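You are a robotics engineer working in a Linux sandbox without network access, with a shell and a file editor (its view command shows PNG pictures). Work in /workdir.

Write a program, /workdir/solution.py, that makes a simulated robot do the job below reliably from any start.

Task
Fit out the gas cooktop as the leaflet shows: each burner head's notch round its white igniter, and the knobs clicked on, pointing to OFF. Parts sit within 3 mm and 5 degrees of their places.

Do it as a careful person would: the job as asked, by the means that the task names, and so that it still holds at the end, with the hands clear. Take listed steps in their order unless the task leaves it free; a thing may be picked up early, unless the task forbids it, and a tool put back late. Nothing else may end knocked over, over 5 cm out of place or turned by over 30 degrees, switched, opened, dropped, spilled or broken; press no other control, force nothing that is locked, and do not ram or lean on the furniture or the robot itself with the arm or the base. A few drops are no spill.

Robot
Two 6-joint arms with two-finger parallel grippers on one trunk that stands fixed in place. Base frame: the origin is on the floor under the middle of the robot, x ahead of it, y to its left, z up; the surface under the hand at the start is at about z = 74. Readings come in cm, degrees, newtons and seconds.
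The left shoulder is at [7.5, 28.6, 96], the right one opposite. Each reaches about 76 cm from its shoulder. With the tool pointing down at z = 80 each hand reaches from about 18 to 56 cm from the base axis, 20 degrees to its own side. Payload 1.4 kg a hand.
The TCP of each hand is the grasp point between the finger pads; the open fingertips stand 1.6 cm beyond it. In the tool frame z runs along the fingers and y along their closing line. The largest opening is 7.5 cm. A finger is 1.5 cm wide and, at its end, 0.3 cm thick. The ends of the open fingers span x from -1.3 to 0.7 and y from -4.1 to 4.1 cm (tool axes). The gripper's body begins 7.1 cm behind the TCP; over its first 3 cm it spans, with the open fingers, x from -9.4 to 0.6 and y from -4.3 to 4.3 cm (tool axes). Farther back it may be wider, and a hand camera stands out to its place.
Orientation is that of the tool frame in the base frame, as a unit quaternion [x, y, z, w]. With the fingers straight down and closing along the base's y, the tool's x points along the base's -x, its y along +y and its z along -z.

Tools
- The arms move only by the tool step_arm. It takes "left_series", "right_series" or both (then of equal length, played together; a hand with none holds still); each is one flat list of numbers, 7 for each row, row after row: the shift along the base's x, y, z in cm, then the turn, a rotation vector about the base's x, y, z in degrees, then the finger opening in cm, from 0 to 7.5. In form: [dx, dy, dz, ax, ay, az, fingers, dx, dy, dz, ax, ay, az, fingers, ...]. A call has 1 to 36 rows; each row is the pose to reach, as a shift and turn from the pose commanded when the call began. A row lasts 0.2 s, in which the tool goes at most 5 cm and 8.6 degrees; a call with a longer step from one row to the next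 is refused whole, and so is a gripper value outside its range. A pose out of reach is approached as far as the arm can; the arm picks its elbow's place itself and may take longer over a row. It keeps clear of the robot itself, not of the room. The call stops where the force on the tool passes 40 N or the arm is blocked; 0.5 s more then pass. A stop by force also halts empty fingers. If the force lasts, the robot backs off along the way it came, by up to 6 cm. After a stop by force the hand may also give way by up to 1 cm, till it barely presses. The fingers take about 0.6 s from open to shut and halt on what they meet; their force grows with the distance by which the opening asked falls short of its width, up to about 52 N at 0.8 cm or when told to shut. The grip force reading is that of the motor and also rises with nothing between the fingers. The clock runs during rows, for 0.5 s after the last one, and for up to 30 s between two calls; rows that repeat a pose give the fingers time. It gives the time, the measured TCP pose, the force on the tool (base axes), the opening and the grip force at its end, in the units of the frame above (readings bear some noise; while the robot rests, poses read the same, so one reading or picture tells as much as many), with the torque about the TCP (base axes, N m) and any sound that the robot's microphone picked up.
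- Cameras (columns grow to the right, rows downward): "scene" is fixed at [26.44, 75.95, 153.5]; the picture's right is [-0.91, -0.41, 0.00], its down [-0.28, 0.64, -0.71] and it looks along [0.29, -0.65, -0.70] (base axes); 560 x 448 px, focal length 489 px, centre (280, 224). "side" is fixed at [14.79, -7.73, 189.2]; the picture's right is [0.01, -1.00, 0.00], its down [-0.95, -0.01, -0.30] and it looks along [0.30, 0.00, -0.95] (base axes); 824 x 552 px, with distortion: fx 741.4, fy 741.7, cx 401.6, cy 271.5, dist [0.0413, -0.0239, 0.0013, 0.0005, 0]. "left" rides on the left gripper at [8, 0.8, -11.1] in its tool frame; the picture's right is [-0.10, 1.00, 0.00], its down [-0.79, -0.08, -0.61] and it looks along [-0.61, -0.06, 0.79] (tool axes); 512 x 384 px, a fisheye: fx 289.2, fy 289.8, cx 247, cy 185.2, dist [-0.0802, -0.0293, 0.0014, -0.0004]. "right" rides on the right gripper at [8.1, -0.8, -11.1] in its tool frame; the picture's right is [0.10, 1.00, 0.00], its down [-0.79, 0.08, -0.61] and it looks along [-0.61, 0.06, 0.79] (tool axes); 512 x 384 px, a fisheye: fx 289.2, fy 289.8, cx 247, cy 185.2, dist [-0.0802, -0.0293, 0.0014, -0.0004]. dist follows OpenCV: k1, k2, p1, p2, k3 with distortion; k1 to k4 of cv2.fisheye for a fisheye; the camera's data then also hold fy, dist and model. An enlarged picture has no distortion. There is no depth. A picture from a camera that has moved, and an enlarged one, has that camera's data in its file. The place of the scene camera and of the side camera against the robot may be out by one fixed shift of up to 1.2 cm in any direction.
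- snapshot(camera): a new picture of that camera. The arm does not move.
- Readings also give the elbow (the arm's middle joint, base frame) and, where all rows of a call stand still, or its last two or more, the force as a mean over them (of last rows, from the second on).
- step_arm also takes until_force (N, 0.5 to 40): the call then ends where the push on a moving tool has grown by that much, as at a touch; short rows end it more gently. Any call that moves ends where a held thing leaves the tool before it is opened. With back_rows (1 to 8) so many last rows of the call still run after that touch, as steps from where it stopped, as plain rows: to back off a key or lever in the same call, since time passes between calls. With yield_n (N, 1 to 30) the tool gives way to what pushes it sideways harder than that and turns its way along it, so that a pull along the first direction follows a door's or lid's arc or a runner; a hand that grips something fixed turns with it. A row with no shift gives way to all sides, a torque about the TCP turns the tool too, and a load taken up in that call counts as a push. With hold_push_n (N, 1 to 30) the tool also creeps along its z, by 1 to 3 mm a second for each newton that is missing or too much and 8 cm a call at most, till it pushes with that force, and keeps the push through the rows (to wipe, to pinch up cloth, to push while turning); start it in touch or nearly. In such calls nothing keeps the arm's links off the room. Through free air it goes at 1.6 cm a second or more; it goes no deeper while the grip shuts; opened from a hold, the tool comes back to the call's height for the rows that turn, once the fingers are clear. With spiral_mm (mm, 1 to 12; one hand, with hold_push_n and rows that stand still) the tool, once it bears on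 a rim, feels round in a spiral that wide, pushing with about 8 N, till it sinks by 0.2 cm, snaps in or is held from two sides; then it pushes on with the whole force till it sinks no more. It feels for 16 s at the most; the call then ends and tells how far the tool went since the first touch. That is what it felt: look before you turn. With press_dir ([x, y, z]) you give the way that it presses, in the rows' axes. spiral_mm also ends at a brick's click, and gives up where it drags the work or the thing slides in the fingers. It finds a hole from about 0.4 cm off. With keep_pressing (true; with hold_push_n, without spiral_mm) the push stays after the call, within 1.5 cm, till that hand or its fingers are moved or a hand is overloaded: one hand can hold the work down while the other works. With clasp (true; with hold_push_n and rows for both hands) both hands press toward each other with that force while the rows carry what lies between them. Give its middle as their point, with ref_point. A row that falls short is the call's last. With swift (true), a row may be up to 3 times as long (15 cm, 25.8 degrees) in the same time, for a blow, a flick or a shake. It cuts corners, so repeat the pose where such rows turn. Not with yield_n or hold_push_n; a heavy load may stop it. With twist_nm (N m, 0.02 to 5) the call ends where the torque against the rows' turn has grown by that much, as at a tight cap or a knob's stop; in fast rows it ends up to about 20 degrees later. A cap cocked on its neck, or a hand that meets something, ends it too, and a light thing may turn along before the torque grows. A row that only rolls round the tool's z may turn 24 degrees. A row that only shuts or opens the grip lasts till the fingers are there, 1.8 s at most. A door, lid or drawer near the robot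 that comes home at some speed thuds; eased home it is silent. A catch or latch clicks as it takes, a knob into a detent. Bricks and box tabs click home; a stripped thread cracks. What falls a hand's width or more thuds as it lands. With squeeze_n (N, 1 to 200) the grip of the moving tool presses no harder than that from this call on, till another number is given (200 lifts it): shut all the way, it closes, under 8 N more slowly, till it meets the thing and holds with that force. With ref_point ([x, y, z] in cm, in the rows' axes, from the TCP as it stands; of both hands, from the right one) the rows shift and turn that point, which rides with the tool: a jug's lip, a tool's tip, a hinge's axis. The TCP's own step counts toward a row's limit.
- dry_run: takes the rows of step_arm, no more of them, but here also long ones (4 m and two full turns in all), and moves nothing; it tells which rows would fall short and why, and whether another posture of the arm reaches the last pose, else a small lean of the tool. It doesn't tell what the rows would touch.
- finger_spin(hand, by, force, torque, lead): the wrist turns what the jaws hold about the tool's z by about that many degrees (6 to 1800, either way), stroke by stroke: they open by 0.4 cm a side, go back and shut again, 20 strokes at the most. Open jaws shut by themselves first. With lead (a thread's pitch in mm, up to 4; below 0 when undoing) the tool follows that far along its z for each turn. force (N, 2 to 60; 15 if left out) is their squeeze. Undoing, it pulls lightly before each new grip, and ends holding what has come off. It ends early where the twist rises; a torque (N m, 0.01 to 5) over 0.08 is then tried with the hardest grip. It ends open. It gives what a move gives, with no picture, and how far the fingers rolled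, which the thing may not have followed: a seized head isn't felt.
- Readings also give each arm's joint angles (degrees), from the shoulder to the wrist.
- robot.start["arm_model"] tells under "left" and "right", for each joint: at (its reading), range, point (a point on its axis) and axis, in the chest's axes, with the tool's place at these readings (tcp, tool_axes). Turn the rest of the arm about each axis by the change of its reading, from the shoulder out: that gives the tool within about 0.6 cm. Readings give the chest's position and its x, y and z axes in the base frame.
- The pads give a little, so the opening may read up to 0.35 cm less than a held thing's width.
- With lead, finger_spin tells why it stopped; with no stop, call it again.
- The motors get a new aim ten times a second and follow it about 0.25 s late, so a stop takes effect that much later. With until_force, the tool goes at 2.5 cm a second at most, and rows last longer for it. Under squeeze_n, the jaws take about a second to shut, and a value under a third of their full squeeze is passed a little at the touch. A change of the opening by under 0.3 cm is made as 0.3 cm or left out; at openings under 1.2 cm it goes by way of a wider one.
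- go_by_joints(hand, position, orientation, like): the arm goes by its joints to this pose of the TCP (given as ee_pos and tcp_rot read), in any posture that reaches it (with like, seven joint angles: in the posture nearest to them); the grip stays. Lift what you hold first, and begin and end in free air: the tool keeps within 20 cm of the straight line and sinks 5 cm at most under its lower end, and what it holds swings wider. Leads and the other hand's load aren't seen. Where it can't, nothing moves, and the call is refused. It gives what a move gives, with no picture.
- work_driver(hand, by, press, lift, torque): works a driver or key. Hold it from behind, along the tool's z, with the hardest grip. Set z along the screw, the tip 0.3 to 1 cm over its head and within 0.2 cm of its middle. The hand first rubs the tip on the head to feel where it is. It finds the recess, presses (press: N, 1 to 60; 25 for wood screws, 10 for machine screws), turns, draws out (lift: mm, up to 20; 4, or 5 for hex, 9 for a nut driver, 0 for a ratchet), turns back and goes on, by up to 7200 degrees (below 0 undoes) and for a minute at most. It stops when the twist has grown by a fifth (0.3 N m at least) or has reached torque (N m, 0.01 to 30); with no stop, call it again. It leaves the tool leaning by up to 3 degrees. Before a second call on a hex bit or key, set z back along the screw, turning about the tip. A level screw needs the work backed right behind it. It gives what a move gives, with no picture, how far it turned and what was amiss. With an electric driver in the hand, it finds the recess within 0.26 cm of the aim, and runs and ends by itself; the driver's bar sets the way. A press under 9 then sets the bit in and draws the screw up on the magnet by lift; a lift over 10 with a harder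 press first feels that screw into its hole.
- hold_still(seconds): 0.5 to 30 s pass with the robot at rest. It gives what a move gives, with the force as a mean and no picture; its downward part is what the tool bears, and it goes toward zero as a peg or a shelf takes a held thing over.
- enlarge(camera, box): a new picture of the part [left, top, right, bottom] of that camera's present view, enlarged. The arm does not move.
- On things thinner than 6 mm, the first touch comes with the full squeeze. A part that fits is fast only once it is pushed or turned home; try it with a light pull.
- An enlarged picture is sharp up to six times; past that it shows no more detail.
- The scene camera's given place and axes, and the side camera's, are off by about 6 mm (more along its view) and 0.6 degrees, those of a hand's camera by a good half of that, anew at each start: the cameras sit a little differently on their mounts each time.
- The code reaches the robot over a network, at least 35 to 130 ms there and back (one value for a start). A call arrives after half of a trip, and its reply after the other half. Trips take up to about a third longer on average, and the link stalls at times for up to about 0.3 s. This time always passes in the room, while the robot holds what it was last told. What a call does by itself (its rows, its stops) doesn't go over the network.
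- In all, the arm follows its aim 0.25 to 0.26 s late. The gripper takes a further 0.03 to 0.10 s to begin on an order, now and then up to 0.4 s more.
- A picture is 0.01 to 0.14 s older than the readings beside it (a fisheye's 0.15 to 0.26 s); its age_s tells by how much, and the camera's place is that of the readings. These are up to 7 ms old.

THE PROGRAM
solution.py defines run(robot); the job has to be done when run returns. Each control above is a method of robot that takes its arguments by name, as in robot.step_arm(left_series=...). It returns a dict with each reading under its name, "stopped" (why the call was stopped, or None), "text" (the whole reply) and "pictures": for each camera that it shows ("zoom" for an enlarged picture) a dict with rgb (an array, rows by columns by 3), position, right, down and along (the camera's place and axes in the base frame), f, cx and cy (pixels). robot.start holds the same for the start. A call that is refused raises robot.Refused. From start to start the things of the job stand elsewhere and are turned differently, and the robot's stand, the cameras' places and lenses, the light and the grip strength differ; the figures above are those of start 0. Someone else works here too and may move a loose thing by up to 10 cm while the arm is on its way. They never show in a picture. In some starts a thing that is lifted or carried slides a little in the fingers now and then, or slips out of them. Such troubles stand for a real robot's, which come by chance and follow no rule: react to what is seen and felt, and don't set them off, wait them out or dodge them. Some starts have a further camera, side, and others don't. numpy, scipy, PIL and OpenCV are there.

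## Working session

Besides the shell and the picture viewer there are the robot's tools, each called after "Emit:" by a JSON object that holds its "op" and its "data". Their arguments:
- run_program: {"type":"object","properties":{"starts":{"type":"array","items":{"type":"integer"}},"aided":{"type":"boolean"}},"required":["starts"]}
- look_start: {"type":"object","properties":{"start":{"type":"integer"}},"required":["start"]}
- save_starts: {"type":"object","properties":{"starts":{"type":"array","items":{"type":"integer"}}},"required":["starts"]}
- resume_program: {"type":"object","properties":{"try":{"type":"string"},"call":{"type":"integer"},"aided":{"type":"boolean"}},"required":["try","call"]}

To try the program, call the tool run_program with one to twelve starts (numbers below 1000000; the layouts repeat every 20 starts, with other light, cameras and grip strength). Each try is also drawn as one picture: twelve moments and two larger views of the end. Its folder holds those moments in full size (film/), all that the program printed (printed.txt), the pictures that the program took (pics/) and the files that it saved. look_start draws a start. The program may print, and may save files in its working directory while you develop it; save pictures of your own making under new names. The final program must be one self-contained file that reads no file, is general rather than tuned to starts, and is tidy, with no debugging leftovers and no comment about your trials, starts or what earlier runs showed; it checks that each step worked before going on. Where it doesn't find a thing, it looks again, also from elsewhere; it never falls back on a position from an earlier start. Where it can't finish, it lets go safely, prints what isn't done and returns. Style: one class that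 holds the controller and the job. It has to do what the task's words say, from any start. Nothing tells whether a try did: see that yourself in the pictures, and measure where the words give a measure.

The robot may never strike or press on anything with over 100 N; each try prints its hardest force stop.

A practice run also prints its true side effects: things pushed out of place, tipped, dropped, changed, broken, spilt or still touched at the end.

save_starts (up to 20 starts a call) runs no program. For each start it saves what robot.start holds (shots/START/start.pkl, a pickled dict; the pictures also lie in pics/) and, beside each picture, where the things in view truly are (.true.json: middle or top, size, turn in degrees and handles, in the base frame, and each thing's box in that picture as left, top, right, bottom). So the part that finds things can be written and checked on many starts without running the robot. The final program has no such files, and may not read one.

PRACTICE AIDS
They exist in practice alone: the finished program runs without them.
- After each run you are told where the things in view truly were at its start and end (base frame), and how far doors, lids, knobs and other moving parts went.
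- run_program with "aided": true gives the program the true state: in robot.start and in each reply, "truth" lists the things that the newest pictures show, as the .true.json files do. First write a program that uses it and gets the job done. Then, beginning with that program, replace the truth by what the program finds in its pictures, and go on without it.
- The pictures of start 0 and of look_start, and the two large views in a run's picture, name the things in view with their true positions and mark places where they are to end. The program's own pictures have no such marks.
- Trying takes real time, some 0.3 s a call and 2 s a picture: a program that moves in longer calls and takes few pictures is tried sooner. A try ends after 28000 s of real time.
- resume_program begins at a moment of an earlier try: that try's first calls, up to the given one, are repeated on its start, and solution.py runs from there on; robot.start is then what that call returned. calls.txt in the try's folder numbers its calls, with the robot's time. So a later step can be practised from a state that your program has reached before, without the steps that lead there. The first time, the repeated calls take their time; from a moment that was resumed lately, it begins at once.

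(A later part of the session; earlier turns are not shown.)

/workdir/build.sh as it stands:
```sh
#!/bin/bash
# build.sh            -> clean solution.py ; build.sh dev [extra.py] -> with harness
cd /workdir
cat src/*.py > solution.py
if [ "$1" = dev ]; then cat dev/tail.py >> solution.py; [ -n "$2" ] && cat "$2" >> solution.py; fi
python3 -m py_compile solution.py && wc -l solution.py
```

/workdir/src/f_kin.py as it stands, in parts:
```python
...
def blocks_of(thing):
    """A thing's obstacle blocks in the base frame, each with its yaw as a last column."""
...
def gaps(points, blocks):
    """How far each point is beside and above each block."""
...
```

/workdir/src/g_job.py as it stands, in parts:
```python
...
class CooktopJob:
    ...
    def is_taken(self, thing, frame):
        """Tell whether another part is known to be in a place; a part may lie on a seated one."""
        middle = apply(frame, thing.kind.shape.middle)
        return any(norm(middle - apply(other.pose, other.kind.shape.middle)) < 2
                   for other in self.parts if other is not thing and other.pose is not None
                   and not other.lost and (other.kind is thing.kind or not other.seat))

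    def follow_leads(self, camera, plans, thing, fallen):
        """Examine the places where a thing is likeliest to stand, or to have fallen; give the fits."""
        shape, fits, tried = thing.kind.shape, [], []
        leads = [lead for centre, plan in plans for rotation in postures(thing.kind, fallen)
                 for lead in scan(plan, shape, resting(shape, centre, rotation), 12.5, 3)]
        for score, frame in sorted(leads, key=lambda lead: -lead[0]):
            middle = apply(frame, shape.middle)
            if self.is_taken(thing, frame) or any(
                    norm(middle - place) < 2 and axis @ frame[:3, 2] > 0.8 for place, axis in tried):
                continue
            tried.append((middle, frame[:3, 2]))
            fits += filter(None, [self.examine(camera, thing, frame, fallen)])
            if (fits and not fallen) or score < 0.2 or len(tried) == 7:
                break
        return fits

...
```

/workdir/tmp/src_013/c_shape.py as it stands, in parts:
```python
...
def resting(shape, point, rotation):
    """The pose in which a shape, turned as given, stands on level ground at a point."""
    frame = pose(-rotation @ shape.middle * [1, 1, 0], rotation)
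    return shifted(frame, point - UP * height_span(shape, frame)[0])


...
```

```bash
cd /workdir; python3 dev/sm.py 017; for r in 017_start49 017_start69; do echo == $r; sed -n '1,/MOVE/p' runs/$r/notes.txt | grep "examine\|survey\|register\|unconf\|leaflet\|fingers" | sed 's/  */ /g; s/np.float64//; s/burner //; s/control //' | cut -c1-140 ; done; sed -n '/sink right 0/,/set_down/p' runs/017_start29/notes.txt | cut -c1-170
```

```text
017_start29 [86] END 152s real, cpu 26s maxF [(3, '65'), (5, '75'), (14, '76')]
  picks 48:rkn
  low 7 46:knob.00 47:Lhead.23 47:shead.34 47:Lring.25 47:sring.30 47:Lcap.30 47:scap.37
017_start49 [115] END 167s real, cpu 29s maxF [(6, '103'), (15, '104'), (19, '105')]
  picks 72:rkn
  low 13 46:knob.00 47:knob.00 48:knob.32 49:knob.29 50:knob.28 51:knob.29 52:knob.23 71:Lhead.24 71:shead.31 71:Lring.28 71:sring.33 71:Lcap.25 71:scap.35
017_start69 [108] END 162s real, cpu 30s maxF [(3, '86'), (10, '97'), (16, '98')]
  picks 70:rkn
  low 12 46:knob.27 47:knob.20 48:knob.29 49:knob.27 50:knob.18 51:knob.21 69:Lhead.25 69:shead.32 69:Lring.23 69:sring.29 69:Lcap.30 69:scap.33
017_start9 [91] END 152s real, cpu 27s maxF [(5, '65'), (13, '80'), (18, '81')]
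  picks 50:rkn
  low 9 46:knob.27 47:knob.28 48:knob.00 49:Lhead.19 49:shead.29 49:Lring.21 49:sring.27 49:Lcap.24 49:scap.31
== 017_start49
[2] find fingers s0.86 c183 d[-0.37 0.09 -0.03] r[-0.4 -0. 0.1] 0.4s
[5] find fingers s0.84 c182 d[ 0.25 -0.44 -0.19] r[-0.1 -0.1 0. ] 0.3s
[6] register side
[8] locate_leaflet side
[9] find leaflet s0.76 c410 d[3.09 0.44 0.1 ] r[-0.1 1.1 -0.1] 0.6s
[9] register scene
[11] register left
[14] register right
[16] survey side [18] [11]
[35] examine side wooden strip (44.65,24.84,74.00 y0.0 l0.0) -> ('(44.64,24.87,74.00 y0.4 l0.0)', (0.9), '')
[36] examine side large head (33.98,0.52,74.00 y0.0 l0.0) -> ('(33.96,0.64,74.00 y-35.5 l0.0)', (0.82), 'truth[ 0.74 -0.24 -0.05] y-36 l0')
[37] examine side small head (45.50,-55.40,74.00 y0.0 l0.0) -> None
[38] examine side small head (34.17,24.50,74.00 y0.0 l0.0) -> ('(34.16,24.52,74.00 y75.1 l0.0)', (0.74), 'truth[ 0.94 -0.32 -0.05] y75 l0')
[39] examine side large flame ring (27.23,-11.40,74.00 y0.0 l0.0) -> ('(27.26,-11.41,74.00 y0.0 l0.0)', (0.84), 'truth[ 0.64 -0.19 0.05] y30
[40] examine side small flame ring (45.85,-55.20,74.00 y0.0 l0.0) -> ('(45.95,-55.22,74.00 y-0.0 l0.0)', (0.82), 'truth[ 0.35 -0.18 0.05] y-
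[41] examine side large cap (52.61,-37.97,74.00 y0.0 l0.0) -> ('(52.65,-37.94,74.00 y-0.0 l0.0)', (0.98), 'truth[ 0.45 -0.26 -0. ] y-21 l0')
[42] examine side small cap (39.35,-43.87,74.00 y0.0 l0.0) -> ('(39.21,-43.92,74.00 y-0.0 l0.0)', (0.96), 'truth[ 0.39 -0.18 0. ] y-72 l0')
[43] examine side grate (74.83,-49.36,74.00 y24.0 l0.0) -> ('(74.83,-49.36,74.00 y25.5 l0.0)', (0.8), 'truth[ 0.17 -0.34 0.06] y-65 l0')
[44] examine side grate (69.19,33.00,74.00 y54.0 l0.0) -> ('(69.21,32.92,74.00 y52.2 l0.0)', (0.79), 'truth[ 0.79 -0.62 0.05] y52 l0')
[45] examine side knob (32.00,9.42,74.00 y0.0 l0.0) -> ('(32.05,9.40,74.00 y-2.0 l0.0)', (0.8), 'truth[ 0.85 -0.3 -0.01] y-3 l0')
[46] examine side knob (57.76,5.46,74.00 y0.0 l0.0) -> None
[47] examine side knob (57.76,-15.35,74.00 y0.0 l0.0) -> None
[48] examine side knob (80.15,3.09,74.00 y0.0 l0.0) -> None
[49] examine side knob (79.36,-22.07,74.00 y0.0 l0.0) -> None
[50] examine side knob (79.36,-17.13,74.00 y0.0 l0.0) -> None
[51] examine side knob (84.90,1.06,74.00 y0.0 l0.0) -> None
[52] examine side knob (44.51,19.11,74.00 y0.0 l0.0) -> None
[52] survey scene [18] [1]
[71] examine scene knob (67.68,-9.22,74.00 y0.0 l0.0) -> ('(67.60,-9.23,74.00 y-78.7 l0.0)', (0.88), 'truth[ 0.6 -0.47 -0.01] y-79 l0')
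== 017_start69
[2] find fingers s0.86 c185 d[ 0.17 0.26 -0.09] r[-0.1 0.1 -0.1] 0.4s
[5] find fingers s0.85 c184 d[-0.15 0.1 0.05] r[-0.1 -0.2 -0.1] 0.3s
[6] register side
[8] locate_leaflet side
[9] find leaflet s0.80 c673 d[3.19 0.12 0.09] r[-0.2 0.5 0. ] 0.5s
[9] register scene
[11] register left
[14] register right
[16] survey side [18] [11]
[35] examine side wooden strip (46.24,23.64,74.00 y0.0 l0.0) -> ('(46.31,23.78,74.00 y0.0 l0.0)', (0.8), '')
[36] examine side large head (35.56,-0.28,74.00 y0.0 l0.0) -> ('(35.52,-0.30,74.00 y-35.9 l0.0)', (0.77), 'truth[-0.82 0.7 -0.05] y-36 l0')
[37] examine side small head (35.76,23.30,74.00 y0.0 l0.0) -> ('(35.82,23.43,74.00 y74.8 l0.0)', (0.81), 'truth[-0.72 0.77 -0.05] y75 l0')
[38] examine side large flame ring (28.82,-12.19,74.00 y0.0 l0.0) -> ('(28.80,-12.25,74.00 y0.0 l0.0)', (0.84), 'truth[-0.9 0.65 0.05] y30 l
[39] examine side small flame ring (47.24,-56.19,74.00 y0.0 l0.0) -> ('(47.34,-56.12,74.00 y0.0 l0.0)', (0.85), 'truth[-1.04 0.72 0.05] y-53
[40] examine side large cap (54.20,-38.96,74.00 y0.0 l0.0) -> ('(54.13,-38.88,74.00 y0.0 l0.0)', (0.96), 'truth[-1.03 0.68 0. ] y-21 l0')
[41] examine side small cap (40.75,-44.66,74.00 y0.0 l0.0) -> ('(40.62,-44.76,74.00 y0.0 l0.0)', (0.96), 'truth[-1.02 0.66 0. ] y-72 l0')
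[42] examine side grate (76.39,-50.51,74.00 y24.0 l0.0) -> ('(76.40,-50.49,74.00 y25.1 l0.0)', (0.83), 'truth[-1.4 0.79 0.06] y-65 l0')
[43] examine side grate (70.93,31.83,74.00 y54.0 l0.0) -> ('(70.89,31.75,74.00 y51.9 l0.0)', (0.82), 'truth[-0.89 0.55 0.06] y52 l0')
[44] examine side knob (33.78,8.43,74.00 y0.0 l0.0) -> ('(33.65,8.42,74.00 y-2.7 l0.0)', (0.91), 'truth[-0.75 0.68 -0.01] y-3 l0')
[45] examine side knob (59.54,3.28,74.00 y0.0 l0.0) -> None
[46] examine side knob (81.15,-20.50,74.00 y0.0 l0.0) -> None
[47] examine side knob (73.23,-45.30,74.00 y0.0 l0.0) -> None
[48] examine side knob (82.73,0.11,74.00 y0.0 l0.0) -> None
[49] examine side knob (86.89,-4.86,74.00 y0.0 l0.0) -> None
[50] examine side knob (68.68,-47.68,74.00 y0.0 l0.0) -> None
[51] examine side knob (45.88,18.32,74.00 y0.0 l0.0) -> None
[51] survey scene [18] [1]
[69] examine scene knob (69.31,-10.21,74.00 y0.0 l0.0) -> ('(69.19,-10.30,74.00 y-78.6 l0.0)', (0.8), 'truth[-0.99 0.6 -0.01] y-79 l0')
[58]  sink right 0.40
[59]    ~r n5 d[ 0.    0.   -0.48] r0.0 got[ 0.15  0.06 -0.29] F[-1.7 -0.3  0.4] w5.3/0.1   
[60]    ~r n5 d[ 0.    0.   -0.25] r0.0 got[ 0.13  0.02 -0.12] F[1.8 0.4 1.3] w5.3/0.0   
[60]   -> True
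[61]   ~r n5 d[0. 0. 0.] r0.0 got[ 0.04  0.   -0.01] F[-1.6 -1.4  2. ] w3.23/50.9   
[62]   ~r n5 d[0.75 0.01 0.3 ] r1.0 got[0.45 0.03 0.03] F[ 0.7 -0.1  0.8] w3.23/50.8 {'until_force': 12}  
[63]   ~r n5 d[ 0.3  -0.02  0.37] r0.7 got[0.29 0.07 0.36] F[-1.8 -0.4 -0.6] w3.23/50.8 {'until_force': 12}  
[64]   ~r n5 d[ 0.01 -0.09  1.41] r2.0 got[-0.26 -0.13  0.79] F[ 2.7  0.6 -1.3] w3.23/50.9 {'until_force': 12}  
[65]   ~r n2 d[0.27 0.04 1.82] r3.0 got[ 0.27 -0.04  1.85] F[ 2.4  1.  -1.1] w3.23/50.7 {'until_force': 12}  
[66]   ~r n2 d[0.   0.08 1.47] r1.0 got[0.2  0.18 1.59] F[1.7 0.1 0. ] w3.23/50.8 {'until_force': 12}  
[67]   find control knob s0.73 c578 d[-0.11 -0.16 -0.02] r[-0.3  0.1  3.8] 0.2s
[67]   yaw 0 ev8.8
[67]   held (69.08,-7.63,78.61 y-74.1 l6.1) in tool [2.24 0.02 2.18] [-0.72  0.   -0.7 ] truth[ 0.45 -1.87 -0.21] y-79 l6
[67] set_down (36.00,-6.00,74.00 y10.0 l0.0)
```

```bash
cd /workdir; python3 - <<'E'
def rep(a,b):
    global s
    assert s.count(a)==1,(s.count(a),a)
    s=s.replace(a,b)
p='src/g_job.py'; s=open(p).read()
rep('''resting(shape, centre, rotation), 12.5, 3)]
''','''resting(shape, centre, rotation), 12.5, 8)]
        barred = np.vstack([blocks_of(self.leaflet), blocks_of(self.cooktop)[:0 if fallen else 1]])
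''')
rep('''            if self.is_taken(thing, frame) or any(
''','''            if gaps(middle, barred)[0].min() == 0 or self.is_taken(thing, frame) or any(
''')
open(p,'w').write(s)
E
./build.sh dev
```

```text
1961 solution.py
```

Emit:
{"op": "run_program", "data": {"starts": [101,103,104,105,106,107,108,110,111,112,113,116], "aided": true}}

```text
start 101: the program ran to its end; ended at 842 s after 584 calls; force stops 0; side effects: none; picture: runs/018_start101/film.png
truly, at the start (base frame, cm): large burner head middle [57.0, 24.6, 75.2], turned 143.0 degrees; large flame ring middle [45.3, -26.8, 74.7], turned -179.0 degrees; large burner cap middle [55.9, -32.2, 74.7], turned 29.0 degrees; burner grate middle [80.2, 31.7, 76.9], turned -170.0 degrees; small burner head middle [47.2, 38.5, 75.2], turned 143.0 degrees; small flame ring middle [61.5, -48.2, 74.7], turned -6.0 degrees; small burner cap middle [39.0, -0.7, 74.7], turned 149.0 degrees; burner grate middle [78.5, -42.2, 76.9], turned -99.0 degrees; control knob middle [55.5, 37.0, 75.2], turned 124.0 degrees; control knob middle [66.3, 37.9, 75.2], turned 176.0 degrees
truly, at the end (base frame, cm): large burner head middle [62.6, 8.0, 78.9], turned -90.0 degrees; large flame ring middle [62.6, 8.0, 80.3], turned -169.0 degrees; large burner cap middle [62.5, 7.9, 81.1], turned 128.0 degrees; burner grate middle [62.4, 8.1, 80.5], turned 180.0 degrees; small burner head middle [62.6, -12.0, 78.9], turned -90.0 degrees; small flame ring middle [62.6, -11.9, 80.3], turned 34.0 degrees; small burner cap middle [62.7, -12.0, 81.1], turned 89.0 degrees; burner grate middle [62.6, -12.0, 80.5], turned -90.0 degrees; control knob middle [50.2, 2.5, 78.9], turned -91.0 degrees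; control knob middle [50.2, -6.5, 78.9], turned -89.0 degrees
Trouble: the table does not take the part's weight
Trouble: the table does not take the part's weight

start 103: the program ran to its end; ended at 641 s after 503 calls; force stops 1, the hardest at 47 N; side effects: none; picture: runs/018_start103/film.png
truly, at the start (base frame, cm): large burner head middle [36.6, 14.0, 75.2], turned 34.0 degrees; large flame ring middle [37.7, -27.0, 74.7], turned 99.0 degrees; large burner cap middle [60.4, -14.5, 74.7], turned -36.0 degrees; burner grate middle [65.0, 56.7, 76.9], turned 61.0 degrees; small burner head middle [27.4, 47.8, 75.2], turned 35.0 degrees; small flame ring middle [37.0, -4.6, 74.7], turned -30.0 degrees; small burner cap middle [48.8, -16.8, 74.7], turned 121.0 degrees; burner grate middle [59.9, -31.6, 76.9], turned 86.0 degrees; control knob middle [41.7, 49.6, 75.2], turned 71.0 degrees; control knob middle [28.6, 21.1, 75.2], turned 54.0 degrees
truly, at the end (base frame, cm): large burner head middle [57.5, 23.0, 78.9], turned -90.0 degrees; large flame ring middle [57.5, 23.0, 80.3], turned 130.0 degrees; large burner cap middle [57.6, 22.9, 81.1], turned -56.0 degrees; burner grate middle [57.5, 23.1, 80.5], turned 0.0 degrees; small burner head middle [57.5, 3.0, 78.9], turned -91.0 degrees; small flame ring middle [57.6, 3.0, 80.3], turned -40.0 degrees; small burner cap middle [57.5, 3.0, 81.1], turned 132.0 degrees; burner grate middle [57.5, 3.1, 80.5], turned 90.0 degrees; control knob middle [45.2, 17.5, 78.9], turned -89.0 degrees; control knob middle [45.2, 8.5, 78.9], turned -89.0 degrees
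Trouble: the small burner head is not where it was
Trouble: the small burner head is not where it was
Trouble: the left arm was stopped: stopped in row 2 (left hand): the force on the tool passed its limit at 47 N (the readings are from after the stop); the commanded pose is now the measured one

start 104: the program ran to its end; ended at 719 s after 546 calls; force stops 3, the hardest at 50 N; side effects: none; picture: runs/018_start104/film.png
truly, at the start (base frame, cm): large burner head middle [42.8, 28.2, 75.3], turned 162.0 degrees; large flame ring middle [56.8, -37.1, 74.7], turned -85.0 degrees; large burner cap middle [61.2, -46.4, 74.7], turned -100.0 degrees; burner grate middle [74.4, 44.0, 76.9], turned -69.0 degrees; small burner head middle [31.0, 36.1, 75.2], turned 138.0 degrees; small flame ring middle [55.2, -20.4, 74.7], turned 159.0 degrees; small burner cap middle [37.5, -1.7, 74.7], turned 143.0 degrees; burner grate middle [76.6, -28.4, 76.9], turned -84.0 degrees; control knob middle [38.3, 11.6, 75.2], turned 117.0 degrees; control knob middle [49.3, 47.4, 75.2], turned 43.0 degrees
truly, at the end (base frame, cm): large burner head middle [57.5, 13.0, 78.9], turned -90.0 degrees; large flame ring middle [57.6, 13.1, 80.3], turned -14.0 degrees; large burner cap middle [57.6, 13.1, 81.1], turned -40.0 degrees; burner grate middle [57.6, 12.9, 80.5], turned -90.0 degrees; small burner head middle [57.5, -7.0, 78.9], turned -90.0 degrees; small flame ring middle [57.5, -7.0, 80.3], turned 108.0 degrees; small burner cap middle [57.6, -7.0, 81.1], turned 150.0 degrees; burner grate middle [57.5, -7.0, 80.5], turned -90.0 degrees; control knob middle [45.2, -1.5, 78.9], turned -91.0 degrees; control knob middle [45.2, 7.5, 78.9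], turned -88.0 degrees
Trouble: the large burner head is turned otherwise than it seemed
Trouble: the left arm was stopped: stopped in row 2 (left hand): the force on the tool passed its limit at 43 N (the readings are from after the stop); the commanded pose is now the measured one
Trouble: the left arm was stopped: stopped in row 2 (left hand): the force on the tool passed its limit at 50 N (the readings are from after the stop); the commanded pose is now the measured one
Trouble: the left arm was stopped: stopped in row 2 (left hand): the force on the tool passed its limit at 48 N (the readings are from after the stop); the commanded pose is now the measured one
Trouble: the right arm was stopped: stopped in row 5 (right hand): the held thing left the tool; the commanded pose is now the measured one
Trouble: the small burner cap is not in the fingers
Trouble: the right arm was stopped: stopped in row 4 (right hand): the held thing left the tool; the commanded pose is now the measured one
Trouble: the small burner cap is not in the fingers

start 105: the program ran to its end; ended at 750 s after 539 calls; force stops 1, the hardest at 44 N; side effects: none; picture: runs/018_start105/film.png
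truly, at the start (base frame, cm): large burner head middle [53.4, 35.0, 75.3], turned 54.0 degrees; large flame ring middle [52.2, -41.3, 74.7], turned -83.0 degrees; large burner cap middle [43.8, -36.2, 74.7], turned -99.0 degrees; burner grate middle [75.9, 40.6, 76.9], turned 129.0 degrees; small burner head middle [34.0, 19.8, 75.2], turned -18.0 degrees; small flame ring middle [68.4, -23.0, 74.7], turned -173.0 degrees; small burner cap middle [42.4, -11.0, 74.7], turned 30.0 degrees; burner grate middle [76.7, -36.4, 76.9], turned 15.0 degrees; control knob middle [69.4, 26.1, 75.2], turned -93.0 degrees; control knob middle [40.6, 23.5, 75.2], turned -11.0 degrees
truly, at the end (base frame, cm): large burner head middle [62.6, 13.0, 78.9], turned -90.0 degrees; large flame ring middle [62.6, 13.0, 80.3], turned 37.0 degrees; large burner cap middle [62.6, 12.9, 81.1], turned 75.0 degrees; burner grate middle [62.6, 13.0, 80.5], turned 90.0 degrees; small burner head middle [62.5, -7.0, 78.9], turned -90.0 degrees; small flame ring middle [62.5, -7.0, 80.3], turned -163.0 degrees; small burner cap middle [62.5, -7.0, 81.1], turned 71.0 degrees; burner grate middle [62.4, -7.0, 80.5], turned 0.0 degrees; control knob middle [50.2, -1.5, 78.9], turned -91.0 degrees; control knob middle [50.2, 7.5, 78.9], turned -89.0 degrees
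Trouble: the left arm was stopped: stopped in row 2 (left hand): the force on the tool passed its limit at 44 N (the readings are from after the stop); the commanded pose is now the measured one
Trouble: the left arm does not get there

start 106: the program ran to its end; ended at 697 s after 500 calls; force stops 0; side effects: none; picture: runs/018_start106/film.png
truly, at the start (base frame, cm): large burner head middle [41.5, 24.9, 75.3], turned 124.0 degrees; large flame ring middle [32.8, -2.3, 74.7], turned -71.0 degrees; large burner cap middle [47.8, -27.0, 74.7], turned 152.0 degrees; burner grate middle [63.4, 39.5, 76.9], turned 13.0 degrees; small burner head middle [29.1, 7.0, 75.2], turned 91.0 degrees; small flame ring middle [28.6, -22.4, 74.7], turned 111.0 degrees; small burner cap middle [48.4, -39.4, 74.7], turned 143.0 degrees; burner grate middle [69.5, -41.8, 76.9], turned -35.0 degrees; control knob middle [67.8, 23.7, 75.2], turned -16.0 degrees; control knob middle [52.3, 26.4, 75.2], turned 170.0 degrees
truly, at the end (base frame, cm): large burner head middle [57.5, 8.1, 78.9], turned -90.0 degrees; large flame ring middle [57.6, 8.1, 80.3], turned 7.0 degrees; large burner cap middle [57.6, 8.1, 81.1], turned 133.0 degrees; burner grate middle [57.6, 8.0, 80.5], turned 0.0 degrees; small burner head middle [57.5, -12.0, 78.9], turned -90.0 degrees; small flame ring middle [57.5, -12.0, 80.3], turned 42.0 degrees; small burner cap middle [57.5, -12.0, 81.1], turned 134.0 degrees; burner grate middle [57.6, -12.0, 80.5], turned 0.0 degrees; control knob middle [45.2, -6.5, 78.9], turned -90.0 degrees; control knob middle [45.2, 2.5, 78.9], turned -91.0 degrees
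Trouble: the large burner head is turned otherwise than it seemed
Trouble: the large burner head does not go in
Trouble: the control knob is not where it was
Trouble: the cooktop is not seen past the held part

start 107: the program ran to its end; ended at 535 s after 385 calls; force stops 0; side effects: none; picture: runs/018_start107/film.png
truly, at the start (base frame, cm): large burner head middle [35.4, -6.1, 75.2], turned 100.0 degrees; large flame ring middle [37.8, -15.7, 74.7], turned -8.0 degrees; large burner cap middle [42.7, -43.0, 74.7], turned -144.0 degrees; burner grate middle [69.6, 34.9, 76.9], turned 74.0 degrees; small burner head middle [28.9, 18.9, 75.2], turned -125.0 degrees; small flame ring middle [34.5, -27.8, 74.7], turned -70.0 degrees; small burner cap middle [51.2, -29.8, 74.7], turned 53.0 degrees; burner grate middle [69.3, -37.3, 76.9], turned 143.0 degrees; control knob middle [51.4, 22.9, 75.2], turned -160.0 degrees; control knob middle [46.3, 38.4, 75.2], turned 71.0 degrees
truly, at the end (base frame, cm): large burner head middle [57.5, 8.1, 78.9], turned -90.0 degrees; large flame ring middle [57.5, 8.0, 80.3], turned -8.0 degrees; large burner cap middle [57.6, 8.0, 81.1], turned -45.0 degrees; burner grate middle [57.6, 8.0, 80.5], turned 90.0 degrees; small burner head middle [57.6, -12.0, 78.9], turned -90.0 degrees; small flame ring middle [57.6, -12.0, 80.3], turned -120.0 degrees; small burner cap middle [57.6, -12.0, 81.1], turned 43.0 degrees; burner grate middle [57.6, -11.9, 80.5], turned -180.0 degrees; control knob middle [45.2, -6.5, 78.9], turned -90.0 degrees; control knob middle [45.2, 2.5, 78.9], turned -88.0 degrees
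Trouble: the fingers do not get round the small burner head
Trouble: the right hand does not rise

start 108: the program ran to its end; ended at 615 s after 442 calls; force stops 0; side effects: none; picture: runs/018_start108/film.png
truly, at the start (base frame, cm): large burner head middle [33.4, 32.9, 75.2], turned -82.0 degrees; large flame ring middle [33.0, -29.1, 74.7], turned -88.0 degrees; large burner cap middle [55.3, -48.5, 74.7], turned -117.0 degrees; burner grate middle [76.3, 30.6, 76.9], turned -175.0 degrees; small burner head middle [51.6, 29.7, 75.2], turned -58.0 degrees; small flame ring middle [42.9, -41.6, 74.7], turned -74.0 degrees; small burner cap middle [36.3, -18.9, 74.7], turned 73.0 degrees; burner grate middle [76.7, -48.6, 76.9], turned 10.0 degrees; control knob middle [57.8, 19.2, 75.2], turned -74.0 degrees; control knob middle [60.7, 29.2, 75.2], turned 147.0 degrees
truly, at the end (base frame, cm): large burner head middle [57.6, 3.0, 78.9], turned -91.0 degrees; large flame ring middle [57.7, 3.0, 80.3], turned 1.0 degrees; large burner cap middle [57.7, 3.0, 81.1], turned -67.0 degrees; burner grate middle [57.5, 3.0, 80.5], turned -180.0 degrees; small burner head middle [57.6, -17.0, 78.9], turned -90.0 degrees; small flame ring middle [57.6, -16.9, 80.3], turned 7.0 degrees; small burner cap middle [57.6, -16.9, 81.1], turned 3.0 degrees; burner grate middle [57.5, -17.0, 80.5], turned 0.0 degrees; control knob middle [45.2, -11.5, 78.9], turned -89.0 degrees; control knob middle [45.2, -2.5, 78.9], turned -90.0 degrees
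Trouble: the left arm was stopped: stopped in row 17 (left hand): the held thing left the tool; the commanded pose is now the measured one
Trouble: the small burner head is not in the fingers
Trouble: the small burner head is turned otherwise than it seemed
Trouble: the burner grate is not where it was

start 110: the program ran to its end; ended at 621 s after 450 calls; force stops 0; side effects: none; picture: runs/018_start110/film.png
truly, at the start (base frame, cm): large burner head middle [26.5, 27.5, 75.2], turned 77.0 degrees; large flame ring middle [31.3, -3.1, 74.7], turned -34.0 degrees; large burner cap middle [48.1, -32.8, 74.7], turned -173.0 degrees; burner grate middle [70.0, 37.0, 76.9], turned 169.0 degrees; small burner head middle [48.3, 47.4, 75.2], turned 174.0 degrees; small flame ring middle [42.2, -23.4, 74.7], turned 159.0 degrees; small burner cap middle [42.0, -41.8, 74.7], turned -110.0 degrees; burner grate middle [63.1, -32.5, 76.9], turned -104.0 degrees; control knob middle [39.5, 22.9, 75.2], turned 92.0 degrees; control knob middle [37.5, 30.4, 75.2], turned -91.0 degrees
truly, at the end (base frame, cm): large burner head middle [57.6, 13.0, 78.9], turned -90.0 degrees; large flame ring middle [57.6, 13.0, 80.3], turned 46.0 degrees; large burner cap middle [57.6, 13.1, 81.1], turned -84.0 degrees; burner grate middle [57.6, 13.0, 80.5], turned -180.0 degrees; small burner head middle [57.6, -7.0, 78.9], turned -90.0 degrees; small flame ring middle [57.7, -7.0, 80.3], turned 108.0 degrees; small burner cap middle [57.7, -6.9, 81.1], turned -9.0 degrees; burner grate middle [57.5, -7.1, 80.5], turned -90.0 degrees; control knob middle [45.2, -1.5, 78.9], turned -90.0 degrees; control knob middle [45.2, 7.5, 78.9], turned -89.0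 degrees
Trouble: the left arm was stopped: stopped in row 3 (left hand): the held thing left the tool; the commanded pose is now the measured one
Trouble: the small burner head is not in the fingers

start 111: the program ran to its end; ended at 649 s after 466 calls; force stops 0; side effects: none; picture: runs/018_start111/film.png
truly, at the start (base frame, cm): large burner head middle [36.0, 10.0, 75.2], turned -132.0 degrees; large flame ring middle [31.5, -24.9, 74.7], turned -172.0 degrees; large burner cap middle [45.4, -47.9, 74.7], turned -161.0 degrees; burner grate middle [74.4, 33.7, 76.9], turned -51.0 degrees; small burner head middle [50.5, 24.4, 75.2], turned 149.0 degrees; small flame ring middle [31.5, -13.1, 74.7], turned 18.0 degrees; small burner cap middle [52.5, -26.3, 74.7], turned 177.0 degrees; burner grate middle [75.4, -36.5, 76.9], turned -140.0 degrees; control knob middle [35.7, 23.4, 75.2], turned -140.0 degrees; control knob middle [53.5, 40.5, 75.2], turned 40.0 degrees
truly, at the end (base frame, cm): large burner head middle [57.5, 8.1, 78.9], turned -90.0 degrees; large flame ring middle [57.5, 8.0, 80.3], turned -123.0 degrees; large burner cap middle [57.6, 8.0, 81.1], turned -140.0 degrees; burner grate middle [57.4, 7.9, 80.5], turned -90.0 degrees; small burner head middle [57.5, -12.0, 78.9], turned -90.0 degrees; small flame ring middle [57.5, -12.0, 80.3], turned -61.0 degrees; small burner cap middle [57.5, -12.0, 81.1], turned 127.0 degrees; burner grate middle [57.5, -12.1, 80.5], turned -180.0 degrees; control knob middle [45.2, -6.5, 78.9], turned -93.0 degrees; control knob middle [45.2, 2.5, 78.9], turned -88.0 degrees
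Trouble: the small burner head is turned otherwise than it seemed

start 112: the program ran to its end; ended at 958 s after 633 calls; force stops 1, the hardest at 44 N; side effects: none; picture: runs/018_start112/film.png
truly, at the start (base frame, cm): large burner head middle [50.3, 39.3, 75.2], turned 83.0 degrees; large flame ring middle [35.1, -8.9, 74.7], turned 57.0 degrees; large burner cap middle [54.5, -38.6, 74.7], turned -139.0 degrees; burner grate middle [73.2, 38.4, 76.9], turned -95.0 degrees; small burner head middle [42.1, 26.5, 75.3], turned -25.0 degrees; small flame ring middle [41.6, -37.6, 74.7], turned -126.0 degrees; small burner cap middle [59.2, -24.5, 74.7], turned 65.0 degrees; burner grate middle [74.2, -34.7, 76.9], turned 96.0 degrees; control knob middle [32.1, -0.7, 75.2], turned 131.0 degrees; control knob middle [59.2, 43.1, 75.2], turned -43.0 degrees
truly, at the end (base frame, cm): large burner head middle [57.5, 13.0, 78.9], turned -90.0 degrees; large flame ring middle [57.6, 13.0, 80.3], turned 168.0 degrees; large burner cap middle [57.5, 13.0, 81.1], turned -59.0 degrees; burner grate middle [57.5, 13.0, 80.5], turned -90.0 degrees; small burner head middle [57.6, -7.0, 78.9], turned -89.0 degrees; small flame ring middle [57.6, -7.0, 80.3], turned -36.0 degrees; small burner cap middle [57.7, -7.0, 81.1], turned 85.0 degrees; burner grate middle [57.5, -7.1, 80.5], turned 90.0 degrees; control knob middle [45.2, -1.5, 78.9], turned -89.0 degrees; control knob middle [45.2, 7.5, 78.9], turned -89.0 degrees
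Trouble: the large burner head is not where it was
Trouble: the large burner head is turned otherwise than it seemed
Trouble: the left arm was stopped: stopped in row 4 (left hand): the held thing left the tool; the commanded pose is now the measured one
Trouble: the large burner head is not in the fingers
Trouble: the large burner head is turned otherwise than it seemed
Trouble: the large flame ring is not where it was
Trouble: the right arm was stopped: stopped in row 5 (right hand): the held thing left the tool; the commanded pose is now the measured one
Trouble: the right arm was stopped: stopped in row 2 (right hand): the force on the tool passed its limit at 44 N (the readings are from after the stop); the commanded pose is now the measured one
Trouble: the cooktop is not seen past the held part
Trouble: the table does not take the part's weight
Trouble: the control knob is not seen in the fingers
Trouble: the left arm was stopped: stopped in row 7 (left hand): the held thing left the tool; the commanded pose is now the measured one

start 113: the program ran to its end; ended at 578 s after 422 calls; force stops 0; side effects: none; picture: runs/018_start113/film.png
truly, at the start (base frame, cm): large burner head middle [31.9, 12.8, 75.2], turned -3.0 degrees; large flame ring middle [29.3, -4.7, 74.7], turned 159.0 degrees; large burner cap middle [59.9, -20.6, 74.7], turned -176.0 degrees; burner grate middle [67.6, 51.2, 76.9], turned -121.0 degrees; small burner head middle [47.5, 47.5, 75.3], turned -130.0 degrees; small flame ring middle [52.5, -38.2, 74.7], turned -38.0 degrees; small burner cap middle [37.0, 4.0, 74.7], turned -93.0 degrees; burner grate middle [78.8, -28.4, 76.9], turned -161.0 degrees; control knob middle [41.3, 40.6, 75.2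], turned 88.0 degrees; control knob middle [28.0, 26.2, 75.2], turned 29.0 degrees
truly, at the end (base frame, cm): large burner head middle [57.5, 18.0, 78.9], turned -90.0 degrees; large flame ring middle [57.5, 18.0, 80.3], turned -112.0 degrees; large burner cap middle [57.5, 18.1, 81.1], turned 163.0 degrees; burner grate middle [57.6, 17.9, 80.5], turned 180.0 degrees; small burner head middle [57.5, -2.0, 78.9], turned -90.0 degrees; small flame ring middle [57.6, -2.0, 80.3], turned -28.0 degrees; small burner cap middle [57.6, -2.1, 81.1], turned -133.0 degrees; burner grate middle [57.5, -2.2, 80.5], turned 180.0 degrees; control knob middle [45.2, 12.5, 78.9], turned -89.0 degrees; control knob middle [45.2, 3.5, 78.9], turned -89.0 degrees

start 116: the program ran to its end; ended at 797 s after 583 calls; force stops 0; side effects: none; picture: runs/018_start116/film.png
truly, at the start (base frame, cm): large burner head middle [32.6, 7.4, 75.2], turned -32.0 degrees; large flame ring middle [53.4, -43.5, 74.7], turned 66.0 degrees; large burner cap middle [34.6, -29.7, 74.7], turned 56.0 degrees; burner grate middle [71.7, 31.1, 76.9], turned 150.0 degrees; small burner head middle [53.4, 21.7, 75.2], turned -33.0 degrees; small flame ring middle [44.7, -39.1, 74.7], turned 158.0 degrees; small burner cap middle [61.4, -53.8, 74.7], turned 174.0 degrees; burner grate middle [73.3, -41.4, 76.9], turned -178.0 degrees; control knob middle [34.9, 18.1, 75.2], turned 14.0 degrees; control knob middle [45.3, 39.3, 75.2], turned -85.0 degrees
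truly, at the end (base frame, cm): large burner head middle [57.5, 3.1, 78.9], turned -90.0 degrees; large flame ring middle [57.5, 3.1, 80.3], turned 146.0 degrees; large burner cap middle [57.5, 3.1, 81.1], turned 16.0 degrees; burner grate middle [57.5, 3.0, 80.5], turned -180.0 degrees; small burner head middle [57.5, -17.0, 78.9], turned -90.0 degrees; small flame ring middle [57.6, -17.0, 80.3], turned -115.0 degrees; small burner cap middle [57.6, -17.1, 81.1], turned -145.0 degrees; burner grate middle [57.6, -17.0, 80.5], turned 180.0 degrees; control knob middle [45.2, -11.5, 78.9], turned -87.0 degrees; control knob middle [45.2, -2.5, 78.9], turned -89.0 degrees
Trouble: the left arm was stopped: stopped in row 4 (left hand): the held thing left the tool; the commanded pose is now the measured one
Trouble: the small burner head is not in the fingers
Trouble: the small burner head is turned otherwise than it seemed
Trouble: the small burner head does not go in
Trouble: the small burner head does not go in
```

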